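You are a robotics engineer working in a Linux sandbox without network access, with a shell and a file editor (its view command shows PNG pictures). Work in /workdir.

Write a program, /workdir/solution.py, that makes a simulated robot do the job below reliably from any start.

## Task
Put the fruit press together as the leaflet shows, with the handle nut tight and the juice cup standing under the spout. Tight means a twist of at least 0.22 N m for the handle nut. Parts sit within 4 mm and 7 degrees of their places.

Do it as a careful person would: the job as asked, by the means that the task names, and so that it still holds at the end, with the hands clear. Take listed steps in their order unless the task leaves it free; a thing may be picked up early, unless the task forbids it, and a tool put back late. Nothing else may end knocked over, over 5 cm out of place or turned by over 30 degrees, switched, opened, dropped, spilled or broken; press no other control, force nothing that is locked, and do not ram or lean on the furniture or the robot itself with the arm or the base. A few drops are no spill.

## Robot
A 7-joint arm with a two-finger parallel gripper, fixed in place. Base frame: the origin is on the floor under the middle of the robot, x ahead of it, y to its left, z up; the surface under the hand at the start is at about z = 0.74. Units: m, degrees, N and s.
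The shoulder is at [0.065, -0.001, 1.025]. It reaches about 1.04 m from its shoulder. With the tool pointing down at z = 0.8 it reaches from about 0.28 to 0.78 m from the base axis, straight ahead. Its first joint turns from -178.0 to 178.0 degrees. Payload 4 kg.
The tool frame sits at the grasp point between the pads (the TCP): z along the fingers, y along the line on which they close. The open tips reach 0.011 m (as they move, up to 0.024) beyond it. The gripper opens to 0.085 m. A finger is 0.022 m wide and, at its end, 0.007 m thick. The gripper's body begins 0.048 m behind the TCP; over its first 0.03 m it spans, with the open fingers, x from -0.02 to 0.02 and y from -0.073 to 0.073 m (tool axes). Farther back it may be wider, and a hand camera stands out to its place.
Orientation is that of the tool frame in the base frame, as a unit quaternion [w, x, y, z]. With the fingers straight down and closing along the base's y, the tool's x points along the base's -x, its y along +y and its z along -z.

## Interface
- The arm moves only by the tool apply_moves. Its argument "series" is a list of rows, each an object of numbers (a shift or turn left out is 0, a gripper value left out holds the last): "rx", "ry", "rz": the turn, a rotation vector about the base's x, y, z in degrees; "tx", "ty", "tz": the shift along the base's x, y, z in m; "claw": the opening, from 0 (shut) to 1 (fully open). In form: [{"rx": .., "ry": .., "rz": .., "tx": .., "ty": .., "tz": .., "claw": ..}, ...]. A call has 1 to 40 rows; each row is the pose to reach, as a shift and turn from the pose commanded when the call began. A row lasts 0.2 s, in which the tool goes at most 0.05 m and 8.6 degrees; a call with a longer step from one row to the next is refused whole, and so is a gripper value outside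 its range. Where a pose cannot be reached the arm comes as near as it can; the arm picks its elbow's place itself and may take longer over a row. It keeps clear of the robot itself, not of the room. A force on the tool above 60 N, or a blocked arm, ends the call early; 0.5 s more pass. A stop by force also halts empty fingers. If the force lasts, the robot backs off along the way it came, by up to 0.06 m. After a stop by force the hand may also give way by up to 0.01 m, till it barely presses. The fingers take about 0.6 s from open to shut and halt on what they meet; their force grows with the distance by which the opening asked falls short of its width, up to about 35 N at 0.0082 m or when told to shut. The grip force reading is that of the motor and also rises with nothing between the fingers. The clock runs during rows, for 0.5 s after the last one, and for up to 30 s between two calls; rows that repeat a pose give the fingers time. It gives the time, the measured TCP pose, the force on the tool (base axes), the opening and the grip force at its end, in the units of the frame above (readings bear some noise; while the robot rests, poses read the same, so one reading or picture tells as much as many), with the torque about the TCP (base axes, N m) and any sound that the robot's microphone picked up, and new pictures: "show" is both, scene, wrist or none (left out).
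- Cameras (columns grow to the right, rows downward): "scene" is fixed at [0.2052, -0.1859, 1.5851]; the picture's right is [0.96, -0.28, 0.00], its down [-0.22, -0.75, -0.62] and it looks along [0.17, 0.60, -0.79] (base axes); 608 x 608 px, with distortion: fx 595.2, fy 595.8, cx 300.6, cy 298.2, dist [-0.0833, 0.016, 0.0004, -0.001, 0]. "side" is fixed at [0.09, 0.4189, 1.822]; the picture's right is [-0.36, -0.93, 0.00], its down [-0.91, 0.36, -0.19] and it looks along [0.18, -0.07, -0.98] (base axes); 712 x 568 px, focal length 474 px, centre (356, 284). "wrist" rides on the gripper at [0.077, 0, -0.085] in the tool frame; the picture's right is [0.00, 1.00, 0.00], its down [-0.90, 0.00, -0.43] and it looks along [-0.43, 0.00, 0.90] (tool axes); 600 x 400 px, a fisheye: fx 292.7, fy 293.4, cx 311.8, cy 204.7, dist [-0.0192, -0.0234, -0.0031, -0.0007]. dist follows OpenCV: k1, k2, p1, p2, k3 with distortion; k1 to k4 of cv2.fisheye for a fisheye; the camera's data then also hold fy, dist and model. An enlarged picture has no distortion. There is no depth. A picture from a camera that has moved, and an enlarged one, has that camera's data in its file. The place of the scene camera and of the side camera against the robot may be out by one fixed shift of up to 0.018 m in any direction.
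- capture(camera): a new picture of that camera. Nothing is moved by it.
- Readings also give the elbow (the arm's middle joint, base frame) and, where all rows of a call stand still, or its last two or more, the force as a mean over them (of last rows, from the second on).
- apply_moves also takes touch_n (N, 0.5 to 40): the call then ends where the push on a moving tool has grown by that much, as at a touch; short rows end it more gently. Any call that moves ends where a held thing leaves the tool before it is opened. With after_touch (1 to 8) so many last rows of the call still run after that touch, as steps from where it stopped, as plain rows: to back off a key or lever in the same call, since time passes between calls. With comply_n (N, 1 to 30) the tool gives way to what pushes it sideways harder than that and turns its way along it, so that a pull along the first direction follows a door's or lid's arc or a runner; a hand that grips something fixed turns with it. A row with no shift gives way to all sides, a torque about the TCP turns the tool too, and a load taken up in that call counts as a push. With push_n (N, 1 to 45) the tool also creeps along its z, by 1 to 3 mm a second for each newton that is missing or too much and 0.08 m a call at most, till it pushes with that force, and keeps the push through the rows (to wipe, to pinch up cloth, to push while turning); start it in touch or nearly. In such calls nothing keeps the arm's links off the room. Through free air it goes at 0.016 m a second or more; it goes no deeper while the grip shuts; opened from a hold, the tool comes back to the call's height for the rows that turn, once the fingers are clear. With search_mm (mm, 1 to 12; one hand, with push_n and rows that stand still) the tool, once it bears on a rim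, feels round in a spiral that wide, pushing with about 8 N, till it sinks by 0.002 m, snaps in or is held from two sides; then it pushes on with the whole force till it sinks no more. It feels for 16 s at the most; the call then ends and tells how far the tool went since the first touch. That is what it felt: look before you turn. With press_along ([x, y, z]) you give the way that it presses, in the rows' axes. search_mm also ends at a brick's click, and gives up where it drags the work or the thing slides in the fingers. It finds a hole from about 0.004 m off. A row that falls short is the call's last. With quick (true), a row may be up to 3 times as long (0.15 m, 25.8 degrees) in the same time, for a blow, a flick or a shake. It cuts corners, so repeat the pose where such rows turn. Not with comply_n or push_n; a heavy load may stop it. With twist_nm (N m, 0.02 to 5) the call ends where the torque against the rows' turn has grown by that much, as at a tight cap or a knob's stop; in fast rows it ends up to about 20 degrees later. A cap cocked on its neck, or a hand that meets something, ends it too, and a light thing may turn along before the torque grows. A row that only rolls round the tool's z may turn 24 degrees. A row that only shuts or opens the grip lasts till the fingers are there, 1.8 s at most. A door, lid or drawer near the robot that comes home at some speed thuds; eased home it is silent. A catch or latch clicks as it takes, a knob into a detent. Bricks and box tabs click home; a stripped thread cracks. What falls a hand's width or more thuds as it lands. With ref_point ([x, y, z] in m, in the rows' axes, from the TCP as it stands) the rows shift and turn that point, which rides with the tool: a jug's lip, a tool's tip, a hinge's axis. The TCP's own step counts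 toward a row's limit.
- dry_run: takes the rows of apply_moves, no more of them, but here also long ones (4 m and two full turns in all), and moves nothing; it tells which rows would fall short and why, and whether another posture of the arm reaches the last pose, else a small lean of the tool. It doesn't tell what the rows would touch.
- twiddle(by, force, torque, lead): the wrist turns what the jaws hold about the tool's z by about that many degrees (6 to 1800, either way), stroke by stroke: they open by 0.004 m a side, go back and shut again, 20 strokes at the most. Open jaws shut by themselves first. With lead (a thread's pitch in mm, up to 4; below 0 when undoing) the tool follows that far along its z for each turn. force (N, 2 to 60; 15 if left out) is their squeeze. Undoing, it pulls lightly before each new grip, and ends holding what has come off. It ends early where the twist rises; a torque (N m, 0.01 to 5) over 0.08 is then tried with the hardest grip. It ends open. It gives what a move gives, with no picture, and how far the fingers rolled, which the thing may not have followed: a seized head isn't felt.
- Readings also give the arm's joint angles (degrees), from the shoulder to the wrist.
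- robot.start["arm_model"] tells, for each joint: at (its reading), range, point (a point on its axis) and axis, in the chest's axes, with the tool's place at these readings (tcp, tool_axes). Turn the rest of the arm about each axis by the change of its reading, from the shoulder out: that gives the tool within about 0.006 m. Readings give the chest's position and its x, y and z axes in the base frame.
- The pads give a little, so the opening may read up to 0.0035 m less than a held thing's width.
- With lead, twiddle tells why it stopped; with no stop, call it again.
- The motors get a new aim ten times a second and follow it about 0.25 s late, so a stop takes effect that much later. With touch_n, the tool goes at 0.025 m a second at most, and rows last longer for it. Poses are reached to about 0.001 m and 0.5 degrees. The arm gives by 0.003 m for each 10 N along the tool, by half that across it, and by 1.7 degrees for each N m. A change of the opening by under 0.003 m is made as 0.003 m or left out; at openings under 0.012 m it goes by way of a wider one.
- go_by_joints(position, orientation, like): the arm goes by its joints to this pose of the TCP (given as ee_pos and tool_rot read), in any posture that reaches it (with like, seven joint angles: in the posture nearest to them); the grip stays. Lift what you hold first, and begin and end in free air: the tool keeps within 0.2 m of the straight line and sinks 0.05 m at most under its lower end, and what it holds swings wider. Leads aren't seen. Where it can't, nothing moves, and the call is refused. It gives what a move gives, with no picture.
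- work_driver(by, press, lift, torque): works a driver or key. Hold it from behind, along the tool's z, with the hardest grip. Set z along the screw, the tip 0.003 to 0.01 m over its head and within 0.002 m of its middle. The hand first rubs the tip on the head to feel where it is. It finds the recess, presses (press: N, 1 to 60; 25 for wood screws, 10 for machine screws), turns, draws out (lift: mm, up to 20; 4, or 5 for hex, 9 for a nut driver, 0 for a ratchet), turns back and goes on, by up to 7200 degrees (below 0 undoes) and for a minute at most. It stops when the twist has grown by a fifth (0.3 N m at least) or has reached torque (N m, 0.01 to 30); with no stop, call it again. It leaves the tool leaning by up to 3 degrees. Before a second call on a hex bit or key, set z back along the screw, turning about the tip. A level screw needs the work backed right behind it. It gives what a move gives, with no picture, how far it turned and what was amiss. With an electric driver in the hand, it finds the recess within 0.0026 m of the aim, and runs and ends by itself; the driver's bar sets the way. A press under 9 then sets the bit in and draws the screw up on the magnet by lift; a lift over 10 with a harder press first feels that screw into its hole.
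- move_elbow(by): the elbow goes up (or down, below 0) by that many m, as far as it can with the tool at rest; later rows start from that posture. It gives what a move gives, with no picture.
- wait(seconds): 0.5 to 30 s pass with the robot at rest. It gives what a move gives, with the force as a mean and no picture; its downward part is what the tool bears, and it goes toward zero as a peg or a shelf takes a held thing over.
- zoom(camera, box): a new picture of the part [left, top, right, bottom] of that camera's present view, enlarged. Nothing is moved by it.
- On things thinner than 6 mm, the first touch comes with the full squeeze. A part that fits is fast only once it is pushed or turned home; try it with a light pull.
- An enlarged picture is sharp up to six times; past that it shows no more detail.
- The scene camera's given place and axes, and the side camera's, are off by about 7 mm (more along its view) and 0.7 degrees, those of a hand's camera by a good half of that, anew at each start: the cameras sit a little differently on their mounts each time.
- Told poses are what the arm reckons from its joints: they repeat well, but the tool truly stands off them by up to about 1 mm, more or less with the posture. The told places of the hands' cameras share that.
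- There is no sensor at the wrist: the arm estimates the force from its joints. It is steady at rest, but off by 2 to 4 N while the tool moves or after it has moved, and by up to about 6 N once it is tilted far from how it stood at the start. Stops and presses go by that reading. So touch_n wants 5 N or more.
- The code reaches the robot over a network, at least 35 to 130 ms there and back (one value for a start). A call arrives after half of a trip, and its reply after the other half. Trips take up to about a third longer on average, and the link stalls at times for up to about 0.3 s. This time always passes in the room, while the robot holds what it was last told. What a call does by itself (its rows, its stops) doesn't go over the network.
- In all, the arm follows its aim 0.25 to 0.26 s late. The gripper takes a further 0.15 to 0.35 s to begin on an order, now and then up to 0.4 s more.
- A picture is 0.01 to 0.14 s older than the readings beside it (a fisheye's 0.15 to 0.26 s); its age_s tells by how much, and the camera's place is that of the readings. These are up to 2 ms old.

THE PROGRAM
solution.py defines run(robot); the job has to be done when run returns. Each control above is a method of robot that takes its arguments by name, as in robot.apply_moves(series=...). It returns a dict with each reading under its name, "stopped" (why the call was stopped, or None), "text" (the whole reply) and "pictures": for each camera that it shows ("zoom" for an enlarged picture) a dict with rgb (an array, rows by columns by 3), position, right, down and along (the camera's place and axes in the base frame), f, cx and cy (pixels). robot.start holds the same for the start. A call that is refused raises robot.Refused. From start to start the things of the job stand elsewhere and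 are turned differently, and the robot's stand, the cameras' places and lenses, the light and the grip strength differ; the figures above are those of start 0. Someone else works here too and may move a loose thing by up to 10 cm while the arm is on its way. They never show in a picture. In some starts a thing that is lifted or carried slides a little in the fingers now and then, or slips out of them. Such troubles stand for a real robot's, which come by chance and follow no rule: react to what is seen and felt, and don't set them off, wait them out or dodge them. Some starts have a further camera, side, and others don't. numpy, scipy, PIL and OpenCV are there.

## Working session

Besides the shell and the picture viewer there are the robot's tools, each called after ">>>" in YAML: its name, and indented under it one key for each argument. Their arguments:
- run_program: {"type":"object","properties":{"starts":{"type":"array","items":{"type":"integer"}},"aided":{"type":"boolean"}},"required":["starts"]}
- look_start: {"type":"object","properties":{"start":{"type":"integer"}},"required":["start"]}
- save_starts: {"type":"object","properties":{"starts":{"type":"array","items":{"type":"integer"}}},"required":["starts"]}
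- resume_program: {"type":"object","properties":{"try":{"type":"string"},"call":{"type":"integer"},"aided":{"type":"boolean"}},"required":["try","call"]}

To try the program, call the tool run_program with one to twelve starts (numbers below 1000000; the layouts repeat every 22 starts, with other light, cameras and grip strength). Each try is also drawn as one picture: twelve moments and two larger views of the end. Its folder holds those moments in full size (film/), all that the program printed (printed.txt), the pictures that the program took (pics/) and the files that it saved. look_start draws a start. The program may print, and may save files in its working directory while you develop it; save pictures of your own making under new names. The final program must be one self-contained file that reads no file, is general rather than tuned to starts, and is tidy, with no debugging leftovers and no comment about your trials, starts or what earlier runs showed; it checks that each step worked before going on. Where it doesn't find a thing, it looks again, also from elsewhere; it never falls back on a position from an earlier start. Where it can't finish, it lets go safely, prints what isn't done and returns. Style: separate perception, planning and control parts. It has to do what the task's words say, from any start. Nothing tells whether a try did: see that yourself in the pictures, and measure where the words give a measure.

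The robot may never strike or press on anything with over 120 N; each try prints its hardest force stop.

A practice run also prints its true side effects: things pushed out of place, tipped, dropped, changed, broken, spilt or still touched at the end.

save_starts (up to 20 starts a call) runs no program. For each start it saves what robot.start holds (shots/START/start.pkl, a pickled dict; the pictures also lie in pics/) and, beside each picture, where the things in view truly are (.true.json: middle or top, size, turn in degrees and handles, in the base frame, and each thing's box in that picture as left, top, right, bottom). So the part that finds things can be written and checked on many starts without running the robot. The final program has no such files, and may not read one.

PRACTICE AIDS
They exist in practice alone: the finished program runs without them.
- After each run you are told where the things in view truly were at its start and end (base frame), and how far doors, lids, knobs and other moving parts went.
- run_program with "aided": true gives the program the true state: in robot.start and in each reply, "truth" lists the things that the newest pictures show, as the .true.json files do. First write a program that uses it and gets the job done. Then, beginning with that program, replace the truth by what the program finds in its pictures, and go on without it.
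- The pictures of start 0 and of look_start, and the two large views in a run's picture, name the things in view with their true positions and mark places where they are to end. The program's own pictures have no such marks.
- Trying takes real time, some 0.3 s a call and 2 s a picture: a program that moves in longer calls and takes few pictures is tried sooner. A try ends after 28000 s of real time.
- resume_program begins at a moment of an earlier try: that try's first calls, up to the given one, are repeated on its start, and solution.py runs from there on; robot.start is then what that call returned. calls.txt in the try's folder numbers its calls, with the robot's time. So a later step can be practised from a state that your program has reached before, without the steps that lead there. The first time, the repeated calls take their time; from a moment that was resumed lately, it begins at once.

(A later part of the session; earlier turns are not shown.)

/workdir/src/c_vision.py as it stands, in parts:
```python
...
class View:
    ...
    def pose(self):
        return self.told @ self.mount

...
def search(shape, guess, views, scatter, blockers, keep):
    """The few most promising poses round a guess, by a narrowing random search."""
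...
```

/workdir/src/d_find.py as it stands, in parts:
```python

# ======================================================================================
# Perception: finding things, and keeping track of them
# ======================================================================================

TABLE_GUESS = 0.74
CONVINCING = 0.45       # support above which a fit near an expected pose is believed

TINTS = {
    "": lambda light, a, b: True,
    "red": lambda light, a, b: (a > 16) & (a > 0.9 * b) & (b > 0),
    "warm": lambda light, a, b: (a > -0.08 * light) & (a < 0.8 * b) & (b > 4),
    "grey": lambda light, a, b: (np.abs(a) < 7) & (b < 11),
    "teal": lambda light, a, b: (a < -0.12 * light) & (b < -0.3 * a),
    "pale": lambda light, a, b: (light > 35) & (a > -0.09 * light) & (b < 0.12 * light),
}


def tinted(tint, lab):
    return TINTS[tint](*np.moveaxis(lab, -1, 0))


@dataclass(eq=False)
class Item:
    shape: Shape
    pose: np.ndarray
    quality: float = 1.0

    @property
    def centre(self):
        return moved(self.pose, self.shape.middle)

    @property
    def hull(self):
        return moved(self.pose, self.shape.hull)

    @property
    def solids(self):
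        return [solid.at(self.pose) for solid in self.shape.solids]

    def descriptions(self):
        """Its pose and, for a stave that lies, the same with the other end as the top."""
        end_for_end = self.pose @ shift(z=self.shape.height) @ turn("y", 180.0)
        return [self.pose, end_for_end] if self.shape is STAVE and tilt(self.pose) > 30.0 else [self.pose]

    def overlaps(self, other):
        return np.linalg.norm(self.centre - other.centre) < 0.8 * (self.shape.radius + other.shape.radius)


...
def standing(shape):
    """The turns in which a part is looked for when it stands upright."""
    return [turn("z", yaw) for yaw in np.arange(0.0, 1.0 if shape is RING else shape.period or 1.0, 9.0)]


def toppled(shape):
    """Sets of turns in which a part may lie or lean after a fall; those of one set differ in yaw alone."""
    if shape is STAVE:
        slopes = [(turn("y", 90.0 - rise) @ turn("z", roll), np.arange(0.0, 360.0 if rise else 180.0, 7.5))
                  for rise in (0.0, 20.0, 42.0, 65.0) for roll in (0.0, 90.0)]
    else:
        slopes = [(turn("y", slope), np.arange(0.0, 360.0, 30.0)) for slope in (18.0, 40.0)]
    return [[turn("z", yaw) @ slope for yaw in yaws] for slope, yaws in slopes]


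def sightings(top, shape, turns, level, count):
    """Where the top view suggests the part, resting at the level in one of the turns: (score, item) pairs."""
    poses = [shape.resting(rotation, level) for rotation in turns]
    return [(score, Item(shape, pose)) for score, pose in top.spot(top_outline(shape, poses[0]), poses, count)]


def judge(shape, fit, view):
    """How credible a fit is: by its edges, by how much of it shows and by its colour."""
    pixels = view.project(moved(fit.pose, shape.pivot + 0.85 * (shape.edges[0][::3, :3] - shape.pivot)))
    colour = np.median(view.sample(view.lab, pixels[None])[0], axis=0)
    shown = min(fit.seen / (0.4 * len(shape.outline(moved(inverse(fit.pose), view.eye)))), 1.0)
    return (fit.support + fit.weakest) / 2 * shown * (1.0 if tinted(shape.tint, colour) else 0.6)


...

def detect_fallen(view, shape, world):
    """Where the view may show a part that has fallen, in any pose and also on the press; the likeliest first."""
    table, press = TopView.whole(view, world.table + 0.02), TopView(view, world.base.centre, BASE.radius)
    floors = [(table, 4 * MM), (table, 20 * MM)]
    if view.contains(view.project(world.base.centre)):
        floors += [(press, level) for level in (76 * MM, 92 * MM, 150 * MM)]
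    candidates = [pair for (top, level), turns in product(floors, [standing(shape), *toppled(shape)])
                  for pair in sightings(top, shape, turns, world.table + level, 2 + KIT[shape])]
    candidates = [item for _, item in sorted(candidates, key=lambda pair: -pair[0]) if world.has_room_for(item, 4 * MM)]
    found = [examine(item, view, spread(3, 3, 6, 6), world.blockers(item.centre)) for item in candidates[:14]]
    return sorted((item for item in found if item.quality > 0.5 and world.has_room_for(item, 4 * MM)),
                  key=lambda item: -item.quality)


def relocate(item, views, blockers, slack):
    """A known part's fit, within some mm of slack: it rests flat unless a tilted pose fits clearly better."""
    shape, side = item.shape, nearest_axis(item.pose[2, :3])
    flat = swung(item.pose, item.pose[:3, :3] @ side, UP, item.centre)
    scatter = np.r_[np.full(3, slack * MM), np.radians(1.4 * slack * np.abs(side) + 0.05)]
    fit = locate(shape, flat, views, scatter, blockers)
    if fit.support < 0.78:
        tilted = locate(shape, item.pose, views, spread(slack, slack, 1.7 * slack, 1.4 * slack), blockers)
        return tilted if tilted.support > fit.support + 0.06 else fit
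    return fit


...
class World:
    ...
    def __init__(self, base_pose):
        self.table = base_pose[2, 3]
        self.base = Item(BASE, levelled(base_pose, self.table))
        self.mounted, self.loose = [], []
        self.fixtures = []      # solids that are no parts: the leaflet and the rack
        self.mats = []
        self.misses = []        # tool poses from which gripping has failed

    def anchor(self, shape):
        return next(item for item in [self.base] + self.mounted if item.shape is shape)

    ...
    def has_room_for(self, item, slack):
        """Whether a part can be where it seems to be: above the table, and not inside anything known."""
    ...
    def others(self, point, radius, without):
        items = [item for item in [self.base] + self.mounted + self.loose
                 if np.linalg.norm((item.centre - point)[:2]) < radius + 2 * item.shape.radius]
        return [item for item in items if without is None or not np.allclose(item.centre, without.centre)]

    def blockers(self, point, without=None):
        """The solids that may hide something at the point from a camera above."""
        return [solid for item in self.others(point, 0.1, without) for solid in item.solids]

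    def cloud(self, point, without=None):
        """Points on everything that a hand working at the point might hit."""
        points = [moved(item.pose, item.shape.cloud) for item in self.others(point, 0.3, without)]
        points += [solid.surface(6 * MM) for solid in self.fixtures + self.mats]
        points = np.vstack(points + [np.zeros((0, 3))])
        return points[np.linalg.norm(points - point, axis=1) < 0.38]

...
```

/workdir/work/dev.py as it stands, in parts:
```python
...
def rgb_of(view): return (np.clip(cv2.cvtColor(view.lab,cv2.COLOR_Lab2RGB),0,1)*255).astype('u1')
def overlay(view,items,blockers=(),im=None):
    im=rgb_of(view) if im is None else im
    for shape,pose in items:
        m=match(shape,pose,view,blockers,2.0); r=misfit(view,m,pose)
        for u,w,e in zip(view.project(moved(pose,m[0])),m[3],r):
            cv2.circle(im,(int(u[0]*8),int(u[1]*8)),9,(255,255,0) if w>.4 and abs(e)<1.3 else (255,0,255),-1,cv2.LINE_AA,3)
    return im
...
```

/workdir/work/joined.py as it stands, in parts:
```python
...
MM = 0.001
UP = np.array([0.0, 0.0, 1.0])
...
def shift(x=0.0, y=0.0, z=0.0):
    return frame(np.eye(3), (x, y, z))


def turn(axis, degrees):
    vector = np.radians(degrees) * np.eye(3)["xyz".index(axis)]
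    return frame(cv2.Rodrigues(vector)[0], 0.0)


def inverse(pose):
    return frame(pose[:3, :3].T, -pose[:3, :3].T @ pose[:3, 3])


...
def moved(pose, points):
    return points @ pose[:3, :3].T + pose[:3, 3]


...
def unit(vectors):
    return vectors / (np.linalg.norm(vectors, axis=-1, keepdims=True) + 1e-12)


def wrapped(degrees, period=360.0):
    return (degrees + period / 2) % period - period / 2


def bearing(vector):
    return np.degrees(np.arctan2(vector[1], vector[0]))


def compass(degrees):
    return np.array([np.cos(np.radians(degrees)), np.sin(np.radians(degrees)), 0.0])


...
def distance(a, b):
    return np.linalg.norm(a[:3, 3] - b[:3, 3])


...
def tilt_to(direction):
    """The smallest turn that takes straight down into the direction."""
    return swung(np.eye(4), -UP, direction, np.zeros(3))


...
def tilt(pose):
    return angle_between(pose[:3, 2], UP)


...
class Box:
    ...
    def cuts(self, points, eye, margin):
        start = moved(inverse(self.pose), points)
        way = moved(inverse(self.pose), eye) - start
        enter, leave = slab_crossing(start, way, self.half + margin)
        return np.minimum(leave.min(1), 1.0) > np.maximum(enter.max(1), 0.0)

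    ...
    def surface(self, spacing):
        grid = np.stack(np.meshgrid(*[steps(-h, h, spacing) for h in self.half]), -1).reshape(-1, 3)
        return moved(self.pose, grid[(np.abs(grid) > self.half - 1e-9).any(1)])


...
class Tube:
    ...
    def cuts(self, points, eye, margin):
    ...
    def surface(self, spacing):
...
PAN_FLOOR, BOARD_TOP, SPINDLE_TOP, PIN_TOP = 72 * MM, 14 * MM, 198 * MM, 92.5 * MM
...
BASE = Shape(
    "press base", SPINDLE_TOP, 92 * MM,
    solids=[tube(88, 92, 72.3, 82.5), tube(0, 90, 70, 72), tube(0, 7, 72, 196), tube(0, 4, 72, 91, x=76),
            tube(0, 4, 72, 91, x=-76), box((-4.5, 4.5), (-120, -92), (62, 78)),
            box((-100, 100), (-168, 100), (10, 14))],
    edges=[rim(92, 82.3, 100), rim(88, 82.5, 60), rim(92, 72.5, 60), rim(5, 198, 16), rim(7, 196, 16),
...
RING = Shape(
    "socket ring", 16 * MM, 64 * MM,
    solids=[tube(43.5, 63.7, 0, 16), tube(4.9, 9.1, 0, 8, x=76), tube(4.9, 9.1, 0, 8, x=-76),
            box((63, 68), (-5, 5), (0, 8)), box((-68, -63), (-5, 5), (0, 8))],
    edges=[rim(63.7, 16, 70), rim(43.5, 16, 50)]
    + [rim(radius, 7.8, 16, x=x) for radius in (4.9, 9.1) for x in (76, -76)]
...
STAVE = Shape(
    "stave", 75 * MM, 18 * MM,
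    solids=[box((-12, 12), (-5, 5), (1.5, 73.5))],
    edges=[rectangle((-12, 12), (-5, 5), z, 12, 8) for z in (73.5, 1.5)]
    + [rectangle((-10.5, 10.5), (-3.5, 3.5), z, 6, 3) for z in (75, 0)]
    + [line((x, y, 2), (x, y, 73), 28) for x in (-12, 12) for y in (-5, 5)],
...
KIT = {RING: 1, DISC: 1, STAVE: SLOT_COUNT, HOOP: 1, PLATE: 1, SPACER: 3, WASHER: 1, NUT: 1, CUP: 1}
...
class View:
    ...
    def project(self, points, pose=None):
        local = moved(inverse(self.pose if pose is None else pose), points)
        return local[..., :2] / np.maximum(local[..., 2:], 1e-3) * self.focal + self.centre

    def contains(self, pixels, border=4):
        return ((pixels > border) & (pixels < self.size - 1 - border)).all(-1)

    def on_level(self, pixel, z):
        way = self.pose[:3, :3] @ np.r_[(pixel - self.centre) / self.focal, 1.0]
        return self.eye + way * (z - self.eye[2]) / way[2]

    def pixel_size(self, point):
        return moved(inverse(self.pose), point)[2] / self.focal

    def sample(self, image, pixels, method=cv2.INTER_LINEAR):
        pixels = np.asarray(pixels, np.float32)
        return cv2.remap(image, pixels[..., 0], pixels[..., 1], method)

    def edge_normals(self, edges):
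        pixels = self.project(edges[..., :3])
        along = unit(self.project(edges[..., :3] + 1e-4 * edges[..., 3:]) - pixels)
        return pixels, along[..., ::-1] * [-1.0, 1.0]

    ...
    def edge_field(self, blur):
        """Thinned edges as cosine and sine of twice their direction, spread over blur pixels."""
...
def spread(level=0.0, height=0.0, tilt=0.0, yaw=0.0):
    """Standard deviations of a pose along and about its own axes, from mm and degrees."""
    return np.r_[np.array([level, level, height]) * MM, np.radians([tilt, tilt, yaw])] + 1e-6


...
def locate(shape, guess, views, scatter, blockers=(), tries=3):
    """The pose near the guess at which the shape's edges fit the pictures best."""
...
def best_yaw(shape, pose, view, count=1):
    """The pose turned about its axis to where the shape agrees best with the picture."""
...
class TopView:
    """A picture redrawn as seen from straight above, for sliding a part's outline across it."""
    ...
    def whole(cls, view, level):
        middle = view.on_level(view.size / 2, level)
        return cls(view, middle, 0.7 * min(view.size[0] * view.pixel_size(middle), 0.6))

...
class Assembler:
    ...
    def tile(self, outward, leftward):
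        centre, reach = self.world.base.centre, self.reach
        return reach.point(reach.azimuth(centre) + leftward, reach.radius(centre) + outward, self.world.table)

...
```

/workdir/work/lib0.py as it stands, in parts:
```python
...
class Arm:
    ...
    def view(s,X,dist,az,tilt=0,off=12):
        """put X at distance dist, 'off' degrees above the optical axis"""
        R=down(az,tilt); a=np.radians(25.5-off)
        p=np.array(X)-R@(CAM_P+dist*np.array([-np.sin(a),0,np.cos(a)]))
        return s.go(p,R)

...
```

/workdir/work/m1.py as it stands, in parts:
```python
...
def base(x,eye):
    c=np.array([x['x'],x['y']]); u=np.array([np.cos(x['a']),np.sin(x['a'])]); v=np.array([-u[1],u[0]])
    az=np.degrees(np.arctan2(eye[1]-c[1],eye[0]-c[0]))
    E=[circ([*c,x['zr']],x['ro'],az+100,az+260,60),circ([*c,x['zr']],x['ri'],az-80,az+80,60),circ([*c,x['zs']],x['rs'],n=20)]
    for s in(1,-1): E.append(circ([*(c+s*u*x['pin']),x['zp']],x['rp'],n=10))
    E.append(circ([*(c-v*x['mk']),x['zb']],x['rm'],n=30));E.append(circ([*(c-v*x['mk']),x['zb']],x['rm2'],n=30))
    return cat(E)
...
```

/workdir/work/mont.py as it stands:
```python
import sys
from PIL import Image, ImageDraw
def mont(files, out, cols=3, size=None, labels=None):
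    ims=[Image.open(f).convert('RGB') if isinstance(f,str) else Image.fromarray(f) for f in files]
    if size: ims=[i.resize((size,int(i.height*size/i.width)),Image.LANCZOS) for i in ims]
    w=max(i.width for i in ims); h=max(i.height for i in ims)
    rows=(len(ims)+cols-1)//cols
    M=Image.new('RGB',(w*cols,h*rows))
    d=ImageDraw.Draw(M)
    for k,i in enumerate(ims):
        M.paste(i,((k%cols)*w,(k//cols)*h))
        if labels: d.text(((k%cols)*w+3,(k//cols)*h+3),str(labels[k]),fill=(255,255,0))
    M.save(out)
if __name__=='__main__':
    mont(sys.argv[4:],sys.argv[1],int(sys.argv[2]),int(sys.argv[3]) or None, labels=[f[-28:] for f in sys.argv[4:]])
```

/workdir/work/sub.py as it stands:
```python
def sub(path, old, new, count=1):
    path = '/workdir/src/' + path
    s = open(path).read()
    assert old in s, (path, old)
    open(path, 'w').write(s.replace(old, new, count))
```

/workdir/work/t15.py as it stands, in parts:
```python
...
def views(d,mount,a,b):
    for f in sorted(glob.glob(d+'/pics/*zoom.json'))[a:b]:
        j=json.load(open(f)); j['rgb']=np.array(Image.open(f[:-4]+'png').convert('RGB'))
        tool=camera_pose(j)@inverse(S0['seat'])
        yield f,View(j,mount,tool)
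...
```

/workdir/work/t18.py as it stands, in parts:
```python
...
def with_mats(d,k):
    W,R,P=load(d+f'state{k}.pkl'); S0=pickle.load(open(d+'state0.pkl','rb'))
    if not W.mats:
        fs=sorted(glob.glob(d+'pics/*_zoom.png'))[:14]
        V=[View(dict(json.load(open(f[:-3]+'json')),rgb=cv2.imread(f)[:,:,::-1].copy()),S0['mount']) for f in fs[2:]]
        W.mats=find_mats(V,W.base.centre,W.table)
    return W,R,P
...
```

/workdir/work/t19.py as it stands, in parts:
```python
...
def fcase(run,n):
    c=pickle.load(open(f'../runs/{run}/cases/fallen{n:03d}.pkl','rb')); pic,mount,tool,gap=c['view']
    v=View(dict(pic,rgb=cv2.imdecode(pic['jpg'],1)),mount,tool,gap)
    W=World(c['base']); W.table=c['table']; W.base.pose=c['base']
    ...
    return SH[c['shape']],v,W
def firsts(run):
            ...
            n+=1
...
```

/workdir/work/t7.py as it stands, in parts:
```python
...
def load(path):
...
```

View /workdir/work/m.png

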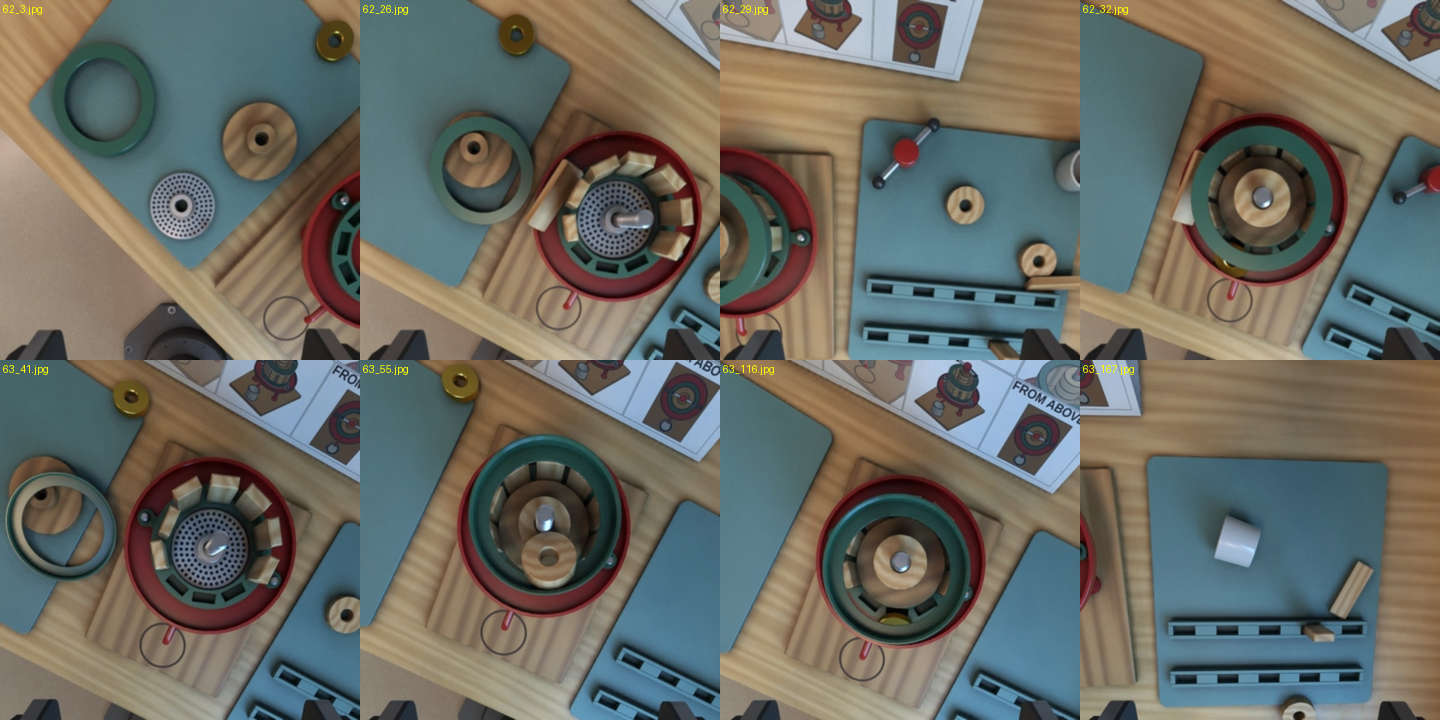

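```bash
cd /workdir/work; cat > t21.py <<'E'
from t7 import *
import re
def wrist(R,q):
    T=shift(*R.shoulder)@turn('z',q[0])@turn('y',q[1])@shift(z=R.upper)@turn('z',q[2]); e=T[:3,3]
    return e,(T@turn('y',q[3])@shift(z=R.fore))[:3,3]
for run in ('025_start62','025_start63','024_start48','024_start52','024_start59','024_start60'):
    W,R,P=load(f'../runs/{run}/state0.pkl')
    if not W.mats:
        from t18 import with_mats; W,R,P=with_mats(f'../runs/{run}/',0)
    B=W.base.pose; m=max(W.mats,key=lambda m:(inverse(B)@m.pose)[0,3]); yaw=bearing(m.pose[:3,0]); yaw=bearing(B[:3,0])+wrapped(yaw-bearing(B[:3,0]),90)
    F=inverse(shift(*m.pose[:3,3])@turn('z',yaw)@shift(x=.149)); hit=[];ok=[]
    for l in open(f'../runs/{run}/track.txt'):
        g=re.search(r'q(\[.*\])',l)
        if g: (hit if 'STOP' in l and l.split()[1].startswith('move') else ok).append(moved(F,wrist(R,eval(g[1]))[1])*1000)
    hit=[h for h in hit if h[0]>50]; ok=np.array(ok)
    print(run,'shoulder',(moved(F,R.shoulder)*1000).round(),'ok max x',ok[ok[:,0].argmax()].round(),'max y',ok[ok[:,1].argmax()].round(),'hits',np.unique((np.array(hit)/20).round()*20,axis=0).tolist()[:6] if hit else '')
E
python3 t21.py; cd ..; sed -n '/def edge_field/,/^def calibrate/p' src/c_vision.py | head -150; sed -n '/    def spot/,$p' src/c_vision.py
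```

```text
025_start62 shoulder [-215. -519.  279.] ok max x [ 288. -115.  568.] max y [-457.   78.  298.] hits [[60.0, 60.0, 540.0], [80.0, 60.0, 540.0], [120.0, -260.0, 620.0], [180.0, -340.0, 620.0], [220.0, -260.0, 520.0], [260.0, -100.0, 540.0]]
025_start63 shoulder [-197. -458.  278.] ok max x [211.  42. 590.] max y [-418.  165.  528.] hits [[80.0, -160.0, 620.0], [80.0, 120.0, 540.0], [80.0, 120.0, 560.0], [80.0, 140.0, 540.0], [80.0, 140.0, 560.0], [100.0, 120.0, 540.0]]
024_start48 shoulder [-346. -508.  279.] ok max x [ 55. -42. 558.] max y [-319.   90.  340.] hits 
024_start52 shoulder [-347. -508.  279.] ok max x [  92. -250.  547.] max y [-175.  113.  551.] hits 
024_start59 shoulder [-346. -558.  279.] ok max x [-68.  47. 555.] max y [-359.  137.  310.] hits 
024_start60 shoulder [-355. -464.  279.] ok max x [-24.  65. 544.] max y [-251.  177.  330.] hits 
    def edge_field(self, blur):
        """Thinned edges as cosine and sine of twice their direction, spread over blur pixels."""
        if not self._fields:
            dx, dy = self._gradients
            cos, sin = (dx * dx - dy * dy).sum(2), 2 * (dx * dy).sum(2)
            power = np.hypot(cos, sin) + 1e-9
            angle = np.arctan2(sin, cos) / 2
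            grid = np.stack(np.meshgrid(*map(np.arange, self.size)), -1)
            across = np.stack([np.cos(angle), np.sin(angle)], -1)
            ridge = (power >= self.sample(power, grid + across)) & (power > self.sample(power, grid - across))
            self._fields[0] = np.stack([cos, sin], -1) * (ridge / (power + (1.5 * self.faint) ** 2))[..., None]
        if blur not in self._fields:
            self._fields[blur] = cv2.GaussianBlur(self._fields[0], (0, 0), blur) * np.float32(2.2 * blur)
        return self._fields[blur]

    def find_edges(self, pixels, normals, reach):
        """For each pixel the offset along its normal to the likeliest edge, and that edge's weight."""
        offsets = np.arange(-reach - 1.5, reach + 1.6, 0.5)
        rays = pixels[:, None] + offsets[:, None] * normals[:, None]
        aside = (normals[:, ::-1] * [-1.0, 1.0])[:, None]
        colours = sum(self.sample(self.lab, rays + k * aside, cv2.INTER_CUBIC) for k in (-2, 0, 2)) / 3
        slope = np.linalg.norm(colours[:, 2:] - colours[:, :-2], axis=2)
        before, here, after = slope[:, :-2], slope[:, 1:-1], slope[:, 2:]
        weight = here ** 2 / (here ** 2 + self.faint ** 2) * ((here > before) & (here >= after))
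        best = (weight * here ** 0.25 * np.exp(-(offsets[2:-2] / reach) ** 2)).argmax(1)
        pick = np.arange(len(pixels)), best
        bend = np.minimum(before[pick] - 2 * here[pick] + after[pick], -1e-6)
        between = np.clip(0.5 * (before[pick] - after[pick]) / bend, -0.5, 0.5)
        return offsets[2:-2][best] + 0.5 * between, weight[pick]


@dataclass
class Fit:
    pose: np.ndarray
    support: float          # share of the edges in sight that the pictures bear out
    weakest: float = 0.0    # that share among the edges that run in the worst direction
    seen: float = 0.0       # number of edge points in sight, for each picture


def spread(level=0.0, height=0.0, tilt=0.0, yaw=0.0):
    """Standard deviations of a pose along and about its own axes, from mm and degrees."""
    return np.r_[np.array([level, level, height]) * MM, np.radians([tilt, tilt, yaw])] + 1e-6


def visible_edges(shape, pose, view, blockers):
    """The shape's edge points, in its own frame, that the view can show."""
    eye = moved(inverse(pose), view.eye)
    edges = shape.outline(eye)
    edges = edges[view.contains(view.project(moved(pose, edges[:, :3])))]
    points = moved(pose, edges[:, :3])
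    hidden = np.zeros(len(edges), bool)
    for solid in shape.solids:
        hidden |= solid.cuts(edges[:, :3], eye, -0.4 * MM)
    for solid in view.hand + list(blockers):
        hidden |= solid.cuts(points, view.eye, 0.8 * MM)
    return edges[~hidden]


def agreement(view, edges, poses, blur):
    """How well the edges lie on the picture's, for each of many poses."""
    placed = np.einsum("hij,nkj->hnki", poses[:, :3, :3], edges.reshape(-1, 2, 3))
    placed[:, :, 0] += poses[:, None, :3, 3]
    pixels, normals = view.edge_normals(placed.reshape(len(poses), -1, 6))
    found = view.sample(view.edge_field(blur), pixels)
    x, y = normals[..., 0], normals[..., 1]
    return (found[..., 0] * (x * x - y * y) + found[..., 1] * 2 * x * y).sum(1)


def search(shape, guess, views, scatter, blockers, keep):
    """The few most promising poses round a guess, by a narrowing random search."""
    random = np.random.default_rng(0)
    sights = [(view, visible_edges(shape, guess, view, blockers)) for view in views]
    sights = [(view, edges[::len(edges) // 160 + 1]) for view, edges in sights if len(edges)]
    if not sights:
        return [guess]
    stride = max(scatter[:3].max(), MM) / min(view.pixel_size(moved(guess, shape.pivot)) for view in views)
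    elite = np.zeros((1, 6))
    for scale in (1.0, 0.4, 0.15, 0.06):
        changes = elite[np.arange(900) % len(elite)]
        changes[len(elite):] += random.normal(size=(900 - len(elite), 6)) * scatter * scale
        local = np.tile(np.eye(4), (len(changes), 1, 1))
        local[:, :3, :3] = Rotation.from_rotvec(changes[:, 3:]).as_matrix()
        local[:, :3, 3] = changes[:, :3] + shape.pivot - local[:, :3, :3] @ shape.pivot
        blur = 1.5 * 2 ** int(np.clip(round(np.log2(stride * scale / 4.5)), 0, 3))
        scores = sum(agreement(view, edges, guess @ local, blur) for view, edges in sights)
        order = list(np.argsort(-scores)[:200])
        chosen = []
        while order and len(chosen) < 24:
            chosen.append(order[0])
            apart = np.linalg.norm((changes[order] - changes[order[0]]) / scatter, axis=1)
            order = [index for index, gap in zip(order, apart) if gap > max(scale, 0.25)]
        elite = changes[chosen]
    return [nudged(guess, change, shape.pivot) for change in elite[:keep]]


def match(shape, pose, view, blockers, reach):
    """The visible edge points with the picture's edges next to them: points, pixels, normals, weights."""
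    edges = visible_edges(shape, pose, view, blockers)
    if not len(edges):
        return edges[:, :3], np.zeros((0, 2)), np.zeros((0, 2)), np.zeros(0)
    pixels, normals = view.edge_normals(moved_edges(pose, edges))
    offsets, weights = view.find_edges(pixels, normals, reach)
    return edges[:, :3], pixels + offsets[:, None] * normals, normals, weights


def misfit(view, matches, pose, camera=None):
    points, pixels, normals, _ = matches
    return ((view.project(moved(pose, points), camera) - pixels) * normals).sum(1)


def settle(residuals, weights, start, scatter, tolerance):
    """Robust least squares, with a prior that keeps the unknowns near zero."""
    values = start.copy()
    # Points on one edge err together, so all of them count as a few dozen measurements.
    trust = 40.0 / max(weights.sum(), 40.0) / 0.35 ** 2
    errors = residuals(values)
    slopes = np.array([(residuals(values + step) - errors) / 1e-5 for step in 1e-5 * np.eye(len(values))]).T
    for _ in range(5):
        left = errors + slopes @ (values - start)
        weighted = slopes.T * (trust * weights / (1 + (left / tolerance) ** 2) ** 2)
        values -= np.linalg.solve(weighted @ slopes + np.diag(scatter ** -2.0), weighted @ left + values / scatter ** 2)
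    return values


def assess(shape, pose, views, blockers=()):
    borne, normals = np.zeros(0), np.zeros((0, 2))
    for view in views:
        matches = match(shape, pose, view, blockers, 2.0)
        allowed = max(1.0, 0.3 * MM / view.pixel_size(moved(pose, shape.pivot)))
        borne = np.r_[borne, matches[3] * np.exp(-(misfit(view, matches, pose) / allowed) ** 2)]
        normals = np.r_[normals, matches[2]]
    shares = np.linalg.eigvals(np.linalg.solve(normals.T @ normals + np.eye(2), normals.T * borne @ normals))
    return Fit(pose, float(borne.sum() / max(len(borne), 25)), float(shares.real.min()), len(borne) / len(views))


def polish(shape, start, guess, views, scatter, blockers):
    """Pull the edges from the start pose onto those of the pictures; the guess is the prior."""
    local = inverse(guess) @ start
    change = np.r_[moved(local, shape.pivot) - shape.pivot, Rotation.from_matrix(local[:3, :3]).as_rotvec()]
    for reach in (5.0, 3.0, 2.0):
        found = [match(shape, nudged(guess, change, shape.pivot), view, blockers, reach) for view in views]

        def residuals(values):
            pose = nudged(guess, values, shape.pivot)
            return np.concatenate([misfit(view, matches, pose) for view, matches in zip(views, found)])

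        change = settle(residuals, np.concatenate([m[3] for m in found]), change, scatter, 0.6 * reach)
    return assess(shape, nudged(guess, change, shape.pivot), views, blockers)


    def spot(self, edges, poses, count):
        """The best places for the edges when they lie in one of the given poses, shifted sideways."""
        stack = np.array([self.scores(moved_edges(pose, edges)) for pose in poses])
        best = stack.max(0)
        rows, columns = np.nonzero((best >= cv2.dilate(best, np.ones((13, 13)))) & (best > 0.12))
        order = np.argsort(-best[rows, columns])[:count]
        return [(best[r, c], shift(*self.grid[r + self.MARGIN, c + self.MARGIN]) @ poses[stack[:, r, c].argmax()])
                for r, c in zip(rows[order], columns[order])]
```

```bash
cd /workdir/work; cat >> t21.py <<'E'
    if '025' in run:
        n=0
        for l in open(f'../runs/{run}/track.txt'):
            g=re.search(r'q(\[.*\])',l)
            if g:
                w=moved(F,wrist(R,eval(g[1]))[1])*1000
                if w[0]>95 or 'STOP' in l and l.split()[1].startswith('move') and w[0]>50:
                    n+=1
                    if n<12: print('    ',l.split()[0],'STOP' in l,w.round(),g[1])
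E
python3 t21.py | grep -A11 "^025" | grep -v "^024" | cut -c1-90; sed -n '/^def locate/,/^def calibrate/p' ../src/c_vision.py | head -32
```

```text
025_start62 shoulder [-215. -519.  279.] ok max x [ 288. -115.  568.] max y [-457.   78.  
     c137 False [ 124. -263.  548.] [15, 22, -35, 95, 12, 68, 81]
     c145 True [ 127. -266.  615.] [15, 19, -36, 86, 11, 79, 81]
     c154 False [ 102. -342.  554.] [2, 12, -24, 105, -10, 60, 8]
     c156 False [ 103. -261.  555.] [10, 18, -24, 97, -1, 66, -1]
     c158 False [  98. -256.  555.] [11, 18, -24, 97, -1, 66, -1]
     c160 False [  96. -178.  557.] [12, 24, -17, 87, 9, 73, -7]
     c162 False [ 102. -348.  549.] [2, 12, -25, 106, -11, 59, 9]
     c226 False [ 166. -322.  550.] [7, 23, -38, 94, 16, 69, 85]
     c228 False [ 126. -261.  420.] [12, 33, -32, 106, 24, 48, 76]
     c230 False [ 120. -259.  398.] [12, 35, -31, 108, 25, 44, 76]
     c231 False [ 120. -259.  398.] [12, 35, -31, 108, 25, 44, 76]
025_start63 shoulder [-197. -458.  278.] ok max x [211.  42. 590.] max y [-418.  165.  528
     c54 False [  99. -257.  517.] [22, 16, -41, 110, 0, 33, 23]
     c204 False [ 120. -277.  550.] [11, 13, -32, 105, 7, 66, 90]
     c210 False [ 122. -317.  620.] [8, 7, -33, 98, 4, 76, 93]
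     c213 True [  85. -151.  618.] [26, 17, -32, 87, 9, 79, 48]
     c216 False [ 102. -124.  560.] [15, 22, -17, 89, 7, 73, -6]
     c218 False [ 119. -176.  558.] [10, 19, -18, 94, -1, 69, -1]
     c411 True [ 74. 118. 555.] [18, 50, 6, 39, -17, 107, 23]
     c412 True [ 89. 120. 554.] [17, 52, 6, 35, -17, 109, 22]
     c413 True [ 92. 124. 548.] [17, 53, 6, 34, -18, 110, 22]
     c414 True [ 84. 132. 548.] [18, 54, 6, 32, -18, 111, 22]
     c415 True [ 84. 132. 548.] [18, 54, 6, 32, -17, 111, 22]
def locate(shape, guess, views, scatter, blockers=(), tries=3):
    """The pose near the guess at which the shape's edges fit the pictures best."""
    if not shape.period:
        scatter = np.r_[scatter[:5], 1e-6]
    starts = search(shape, guess, views, scatter, blockers, tries)
    fits = [polish(shape, start, guess, views, scatter, blockers) for start in starts]
    fit = max(fits, key=lambda fit: fit.support * fit.seen ** 0.3)
    if len(views) == 1:
        return fit
    # The arm stands a little off its readings, so the last view has the last word.
    return locate(shape, fit.pose, views[-1:], np.minimum(scatter, spread(0.7, 0.5, 0.3, 0.4)), blockers, tries=2)


def best_yaw(shape, pose, view, count=1):
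    """The pose turned about its axis to where the shape agrees best with the picture."""
    edges = shape.outline(moved(inverse(pose), view.eye))
    poses = np.array([pose @ turn("z", yaw) for yaw in np.arange(0.0, shape.period, 1.5)])
    scores = agreement(view, edges, poses, 1.5)
    peaks = np.flatnonzero((scores >= np.roll(scores, 1)) & (scores >= np.roll(scores, -1)))
    return list(poses[peaks[np.argsort(-scores[peaks])[:count]]])


def calibrate(views, poses):
```

```bash
cd /workdir/work; sed -i "s/turn('z',q\[2\])/turn('z',-q[2])/; s/w\[0\]>95 or/w[0]>60 or/; s/n<12/n<6/" t21.py; python3 t21.py | sed 's/hits.*//' | cut -c1-130
```

```text
025_start62 shoulder [-215. -519.  279.] ok max x [ 136. -171.  513.] max y [-145.   79.  541.] 
     c655 False [ 136. -171.  513.] [-8, 30, -9, 85, -26, 77, 116]
     c656 True [ 145. -172.  510.] [-10, 31, -11, 84, -24, 81, 122]
     c668 True [114.   3. 547.] [17, 47, 17, 48, -19, 106, -18]
     c669 True [133.  -2. 546.] [15, 48, 17, 46, -20, 108, -20]
     c670 True [125.   2. 536.] [16, 48, 17, 48, -21, 108, -22]
025_start63 shoulder [-197. -458.  278.] ok max x [114. 107. 590.] max y [-154.  167.  550.] 
     c411 True [110.  99. 555.] [18, 50, 6, 39, -17, 107, 23]
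     c412 True [123. 102. 554.] [17, 52, 6, 35, -17, 109, 22]
     c413 True [124. 107. 548.] [17, 53, 6, 34, -18, 110, 22]
     c414 True [116. 116. 548.] [18, 54, 6, 32, -18, 111, 22]
     c415 True [116. 116. 548.] [18, 54, 6, 32, -17, 111, 22]
024_start48 shoulder [-346. -508.  279.] ok max x [-25. -75. 555.] max y [-207.   74.  340.] 
024_start52 shoulder [-347. -508.  279.] ok max x [ -39. -117.  400.] max y [-120.   96.  551.] 
024_start59 shoulder [-346. -558.  279.] ok max x [-19.  35. 342.] max y [-478.  125.  310.] 
024_start60 shoulder [-355. -464.  279.] ok max x [-34. -56. 403.] max y [-207.  168.  560.] 
```

```bash
cd /workdir
python3 - <<'E'
import sys; sys.path.insert(0,'work')
from sub import sub
s=open('src/d_find.py').read()
a=s.index('def detect_fallen('); b=s.index('def relocate(')
s=s[:a]+s[b:]
a=s.index('def toppled('); b=s.index('def sightings(')
s=s[:a]+s[b:]
open('src/d_find.py','w').write(s)
open('src/d_g_fallen.py','w').write('''

# ======================================================================================
# Perception: parts that have fallen, in whatever pose
# ======================================================================================

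def spaced(rows, count):
    return rows[np.linspace(0, len(rows) - 1, count).astype(int)]


class Aspects:
    """What shows of a part from each of many directions: points on its edges and on its faces."""

    def __init__(self, shape, count=300):
        heights, angles = np.linspace(-0.997, 0.997, count), 137.508 * np.arange(count)
        self.ways = np.array([np.sqrt(1 - z * z) * compass(angle) + z * UP for z, angle in zip(heights, angles)])
        edges, faces = [], []
        for way in self.ways:
            eye = shape.middle + 0.4 * way
            outline = shape.outline(eye)
            hidden = np.any([solid.cuts(outline[:, :3], eye, -0.4 * MM) for solid in shape.solids], axis=0)
            edges.append(spaced(outline[~hidden], 56))
            near_first = shape.cloud[np.argsort(-shape.cloud @ way)]
            cells = np.round(moved(inverse(tilt_to(-way)), near_first)[:, :2] / (4.5 * MM))
            faces.append(spaced(near_first[np.unique(cells, axis=0, return_index=True)[1]], 40))
        self.edges, self.faces = np.array(edges), shape.middle + 0.92 * (np.array(faces) - shape.middle)
        corners = shape.hull[ConvexHull(shape.hull).simplices]
        self.facets = np.cross(corners[:, 1] - corners[:, 0], corners[:, 2] - corners[:, 0]) / 2


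aspects_of = lru_cache(maxsize=None)(Aspects)


class Backdrop:
    """A view together with what is known to be in it, so that anything else stands out."""

    def __init__(self, view, world):
        self.view = view
        self.depth, plain = np.full(view.lab.shape[:2], 9.0, np.float32), np.zeros(view.lab.shape[:2], np.uint8)
        for mat in world.mats:
            cv2.fillConvexPoly(plain, cv2.convexHull(view.project(mat.corners).astype(np.int32)), 1)
        clouds = [(moved(item.pose, item.shape.cloud), item.shape.tint != "warm") for item in world.items]
        clouds += [(solid.surface(4 * MM), True) for solid in world.rack]
        points = np.vstack([np.c_[cloud, np.full(len(cloud), not_wood)] for cloud, not_wood in clouds])
        points = points[(points[:, 2] > world.table + BOARD_TOP + MM) & view.contains(view.project(points[:, :3]), -9)]
        dots = np.c_[view.project(points[:, :3]), np.linalg.norm(points[:, :3] - view.eye, axis=1), points[:, 3]]
        for x, y, depth, not_wood in dots[np.argsort(-dots[:, 2])].tolist():
            for image, value in ((self.depth, depth), (plain, not_wood)):
                cv2.circle(image, (round(x), round(y)), round(2.9 * MM * view.focal / depth), value, -1)
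        for part in view.hand:
            cv2.fillConvexPoly(self.depth, cv2.convexHull(view.project(part.corners).astype(np.int32)), 0.0)
        self.pixel = view.pixel_size(view.on_level(view.size / 2, world.table))
        plain = cv2.erode(plain, np.ones((2 * round(3.5 * MM / self.pixel) + 1,) * 2, np.uint8))
        light, a, b = cv2.split(view.lab)
        self.wood = (np.min([b - 1, 0.8 * b + 4 - a, a + 0.2 * light + 2], axis=0) / 4).clip(-1, 1)
        self.stray_wood = np.minimum(self.wood, plain)
        self.blurred = lru_cache(maxsize=None)(lambda blur: cv2.GaussianBlur(self.stray_wood, (0, 0), blur / 2))

    def in_sight(self, points):
        """The points' pixels, and which of them nothing known hides."""
        pixels = self.view.project(points).clip(-9, 9999)
        known = self.view.sample(self.depth, pixels, cv2.INTER_NEAREST)
        return pixels, np.linalg.norm(points - self.view.eye, axis=-1) < known + 4 * MM

    def evidence(self, shape, poses, blur):
        """For each pose, about how many square mm speak for it: wood where none is known, and edges."""
        aspects, turns, origins = aspects_of(shape), poses[:, :3, :3].transpose(0, 2, 1), poses[:, None, :3, 3]
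        ways = unit(((self.view.eye - origins) @ poses[:, :3, :3])[:, 0] - shape.middle)
        index, area = (ways @ aspects.ways.T).argmax(1), np.abs(ways @ aspects.facets.T).sum(1) / 2 / MM ** 2
        blur = 1.5 * 2 ** int(np.clip(round(np.log2(blur / self.pixel / 1.5)), 0, 3))
        edges = np.concatenate([aspects.edges[index, :, :3] @ turns + origins, aspects.edges[index, :, 3:] @ turns], 2)
        pixels, shown = self.in_sight(edges[..., :3])
        x, y = np.moveaxis(self.view.edge_normals(edges)[1], -1, 0)
        cos, sin = np.moveaxis(self.view.sample(self.view.edge_field(blur), pixels), -1, 0)
        score = 25 * np.sqrt(area) * (shown * ((cos * (x * x - y * y) + sin * 2 * x * y).clip(max=1.0) - 0.3)).mean(1)
        if shape.tint == "warm":
            pixels, shown = self.in_sight(aspects.faces[index] @ turns + origins)
            score += area * (shown * self.view.sample(self.blurred(blur), pixels)).mean(1)
        return score

    def guesses(self, shape, table, random, count=5000):
        """Random poses that lie across stray wood; half of them stand upright."""
        rows, columns = np.nonzero(self.blurred(6.0) > 0.5)
        if shape.tint != "warm" or not len(rows):
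            return np.zeros((0, 4, 4))
        picks, heights = random.integers(len(rows), size=count), table + 0.008 + 0.15 * random.random(count) ** 2
        quaternions = random.normal(size=(count, 4))
        quaternions[::2, :2] = 0.0
        middles = [self.view.on_level(np.r_[columns[k], rows[k]], z) for k, z in zip(picks, heights)]
        return many_poses(Rotation.from_quat(quaternions).as_matrix(), np.array(middles), shape.middle)


def many_poses(rotations, places, point):
    """The poses with these rotations that bring the point to these places."""
    poses = np.tile(np.eye(4), (len(rotations), 1, 1))
    poses[:, :3, :3], poses[:, :3, 3] = rotations, places - rotations @ point
    return poses


def outline_guesses(view, shape, world):
    """Poses in which the part's outline fits the view, when it stands, lies or leans on the table or the press."""
    if shape is STAVE:
        slopes = [(turn("y", 90.0) @ turn("z", roll), np.arange(0.0, 180.0, 7.5)) for roll in (0.0, 90.0)]
    else:
        slopes = [(turn("y", slope), np.arange(0.0, 360.0, 30.0)) for slope in (20.0, 45.0, 90.0)]
    turns = [standing(shape)] + [[turn("z", yaw) @ slope for yaw in yaws] for slope, yaws in slopes]
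    table, press = TopView.whole(view, world.table + 0.02), TopView(view, world.base.centre, BASE.radius)
    floors = [(table, 4 * MM), (table, 20 * MM)]
    if view.contains(view.project(world.base.centre), -100):
        floors += [(press, level) for level in (76 * MM, 92 * MM, 120 * MM, 150 * MM)]
    return np.array([item.pose for (top, level), alike in product(floors, turns)
                     for _, item in sightings(top, shape, alike, world.table + level, 5 + KIT[shape])]).reshape(-1, 4, 4)


def evolve(shape, poses, backdrops, world, random):
    """Improve the poses by ever smaller random changes. Returns the best distinct ones, the very best first."""
    def judged(trials, blur):
        depth = world.table - (trials[:, 2, :3] @ spaced(shape.hull, 40).T).min(1) - trials[:, 2, 3]
        scores = np.mean([backdrop.evidence(shape, trials, blur) for backdrop in backdrops], axis=0)
        return scores - 1e5 * depth.clip(min=0.0)

    def distinct(trials, scores, count):
        marks = (trials[:, :3, :3] @ np.array([shape.middle, UP * 0.02]).T).transpose(0, 2, 1)
        marks = np.c_[marks[:, 0] + trials[:, :3, 3], (marks[:, 1, :, None] * marks[:, 1, None]).reshape(-1, 9) / 0.02]
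        order, chosen = np.argsort(-scores), []
        while len(order) and len(chosen) < count:
            chosen.append(order[0])
            order = order[np.linalg.norm(marks[order] - marks[order[0]], axis=1) > 9 * MM]
        return trials[chosen], scores[chosen]

    scores = judged(poses, 3 * MM)
    for count, stride in ((90, 5.0), (70, 4.0), (50, 3.0), (36, 2.0), (24, 1.4), (16, 1.0), (12, 0.7), (10, 0.5)):
        poses, scores = distinct(poses, scores, count)
        for _ in range(3):
            trials = np.repeat(poses, 2400 // len(poses), axis=0)
            changes = random.normal(size=(len(trials), 6)) * spread(1, 1, 3, 3) * stride * random.random((len(trials), 1))
            changes[::2400 // len(poses)] = 0.0
            turns = Rotation.from_rotvec(changes[:, 3:]).as_matrix() @ trials[:, :3, :3]
            trials = many_poses(turns, trials[:, :3, :3] @ shape.middle + trials[:, :3, 3] + changes[:, :3], shape.middle)
            table = judged(trials, 0.7 * stride * MM).reshape(len(poses), -1)
            poses, scores = trials.reshape(len(poses), -1, 4, 4)[np.arange(len(poses)), table.argmax(1)], table.max(1)
    return distinct(poses, scores, 10)


def detect_fallen(views, shape, world):
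    """Where the views may show a part that has fallen, in any pose and also on the press; the likeliest first."""
    random, backdrops = np.random.default_rng(len(world.misses)), [Backdrop(view, world) for view in views]
    poses = [pose for pose in outline_guesses(views[-1], shape, world) if world.has_room_for(Item(shape, pose), 5 * MM)]
    poses = np.concatenate([np.reshape(poses, (-1, 4, 4)), backdrops[-1].guesses(shape, world.table, random)])
    found = []
    for pose, score in zip(*evolve(shape, poses, backdrops, world, random)) if len(poses) else ():
        item = Item(shape, best_yaw(shape, pose, views[-1])[0] if shape is RING else pose)
        if world.has_room_for(item, 5 * MM) and not any(item.overlaps(other) for other in found):
            fit = locate(shape, item.pose, views, spread(1.5, 1.5, 3, 3), world.blockers(item.centre), tries=2)
            item = Item(shape, fit.pose, judge(shape, fit, views[-1]))
            item.score = score
            found += [item] * bool(item.quality > 0.45 and world.has_room_for(item, 4 * MM))
    return found
''')
sub('d_find.py','''        self.fixtures = []      # solids that are no parts: the leaflet and the rack
        self.mats = []
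''','''        self.rack, self.mats, self.leaflet = [], [], []     # solids
''')
sub('d_find.py','self.fixtures + self.mats','self.rack + self.mats + self.leaflet')
sub('d_find.py','''    def anchor(self, shape):''','''    @property
    def items(self):
        return [self.base] + self.mounted + self.loose

    def anchor(self, shape):''')
sub('d_find.py','''        items = [item for item in [self.base] + self.mounted + self.loose
                 if np''','''        items = [item for item in self.items if np''')
sub('d_find.py','''        return [solid for item in self.others(point, 0.1, without) for solid in item.solids]''','''        rack = [solid for solid in self.rack if distance(solid.pose, shift(*point)) < 0.1]
        return [solid for item in self.others(point, 0.1, without) for solid in item.solids] + rack''')
E
cd work; sed -i "s/W.fixtures=\[Box(\*b) for b in \(S0\?\)\['fixtures'\]\]/FX=[Box(*b) for b in \1['fixtures']]; W.rack=[b for b in FX if b.half[1]<.1]; W.leaflet=[b for b in FX if b.half[1]>.1]/" t19.py t7.py
cat > t22.py <<'E'
from t19 import *
fs=[]
for a in sys.argv[1:]:
    run,n=a.split('_'); sh,v,W=fcase('025_start'+run,int(n)); t=time.time(); F=detect_fallen([v],sh,W); t=time.time()-t
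    print(a,f'{t:.0f}s',[f'{(i.centre*1000).round().astype(int).tolist()} t{tilt(i.pose):.0f} q{i.quality:.2f} e{i.score:.0f}' for i in F][:3])
    im=rgb_of(v); B=Backdrop(v,W); im[B.stray_wood>.5]=(255,128,0); im=overlay(v,[(sh,i.pose) for i in F[:3]],im=im)
    f=f'{a}.jpg'; cv2.imwrite(f,im[:,:,::-1]); fs.append(f)
os.system('python3 mont.py m.png 4 400 '+' '.join(fs)+'; rm '+' '.join(fs))
E
python3 t22.py 62_4 62_5 62_7 62_8 62_12 62_18 63_3 63_8 63_10 63_12 63_17 63_22
```

```text
62_4 6s ['[222, 516, 840] t99 q0.62 e2099']
62_5 4s ['[391, 260, 789] t67 q0.57 e732', '[377, 271, 829] t15 q0.58 e603']
62_7 4s ['[340, 215, 777] t95 q0.46 e810', '[334, 223, 813] t26 q0.79 e673']
62_8 3s ['[423, 220, 780] t79 q0.75 e841', '[422, 220, 810] t64 q0.76 e739']
62_12 5s []
62_18 4s ['[387, 234, 786] t67 q0.48 e1279']
63_3 5s ['[302, 361, 782] t0 q0.62 e610', '[295, 373, 845] t1 q0.47 e388']
63_8 4s ['[341, 296, 795] t6 q0.69 e390', '[302, 362, 783] t2 q0.53 e292', '[341, 297, 832] t1 q0.67 e274']
63_10 5s ['[341, 231, 780] t1 q0.57 e497', '[303, 360, 797] t2 q0.61 e331']
63_12 3s ['[430, 207, 791] t18 q0.59 e419', '[419, 218, 828] t3 q0.67 e353']
63_17 4s ['[489, 212, 767] t67 q0.70 e2107', '[478, 218, 818] t112 q0.54 e1472']
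63_22 6s ['[302, 359, 780] t1 q0.55 e728']
```

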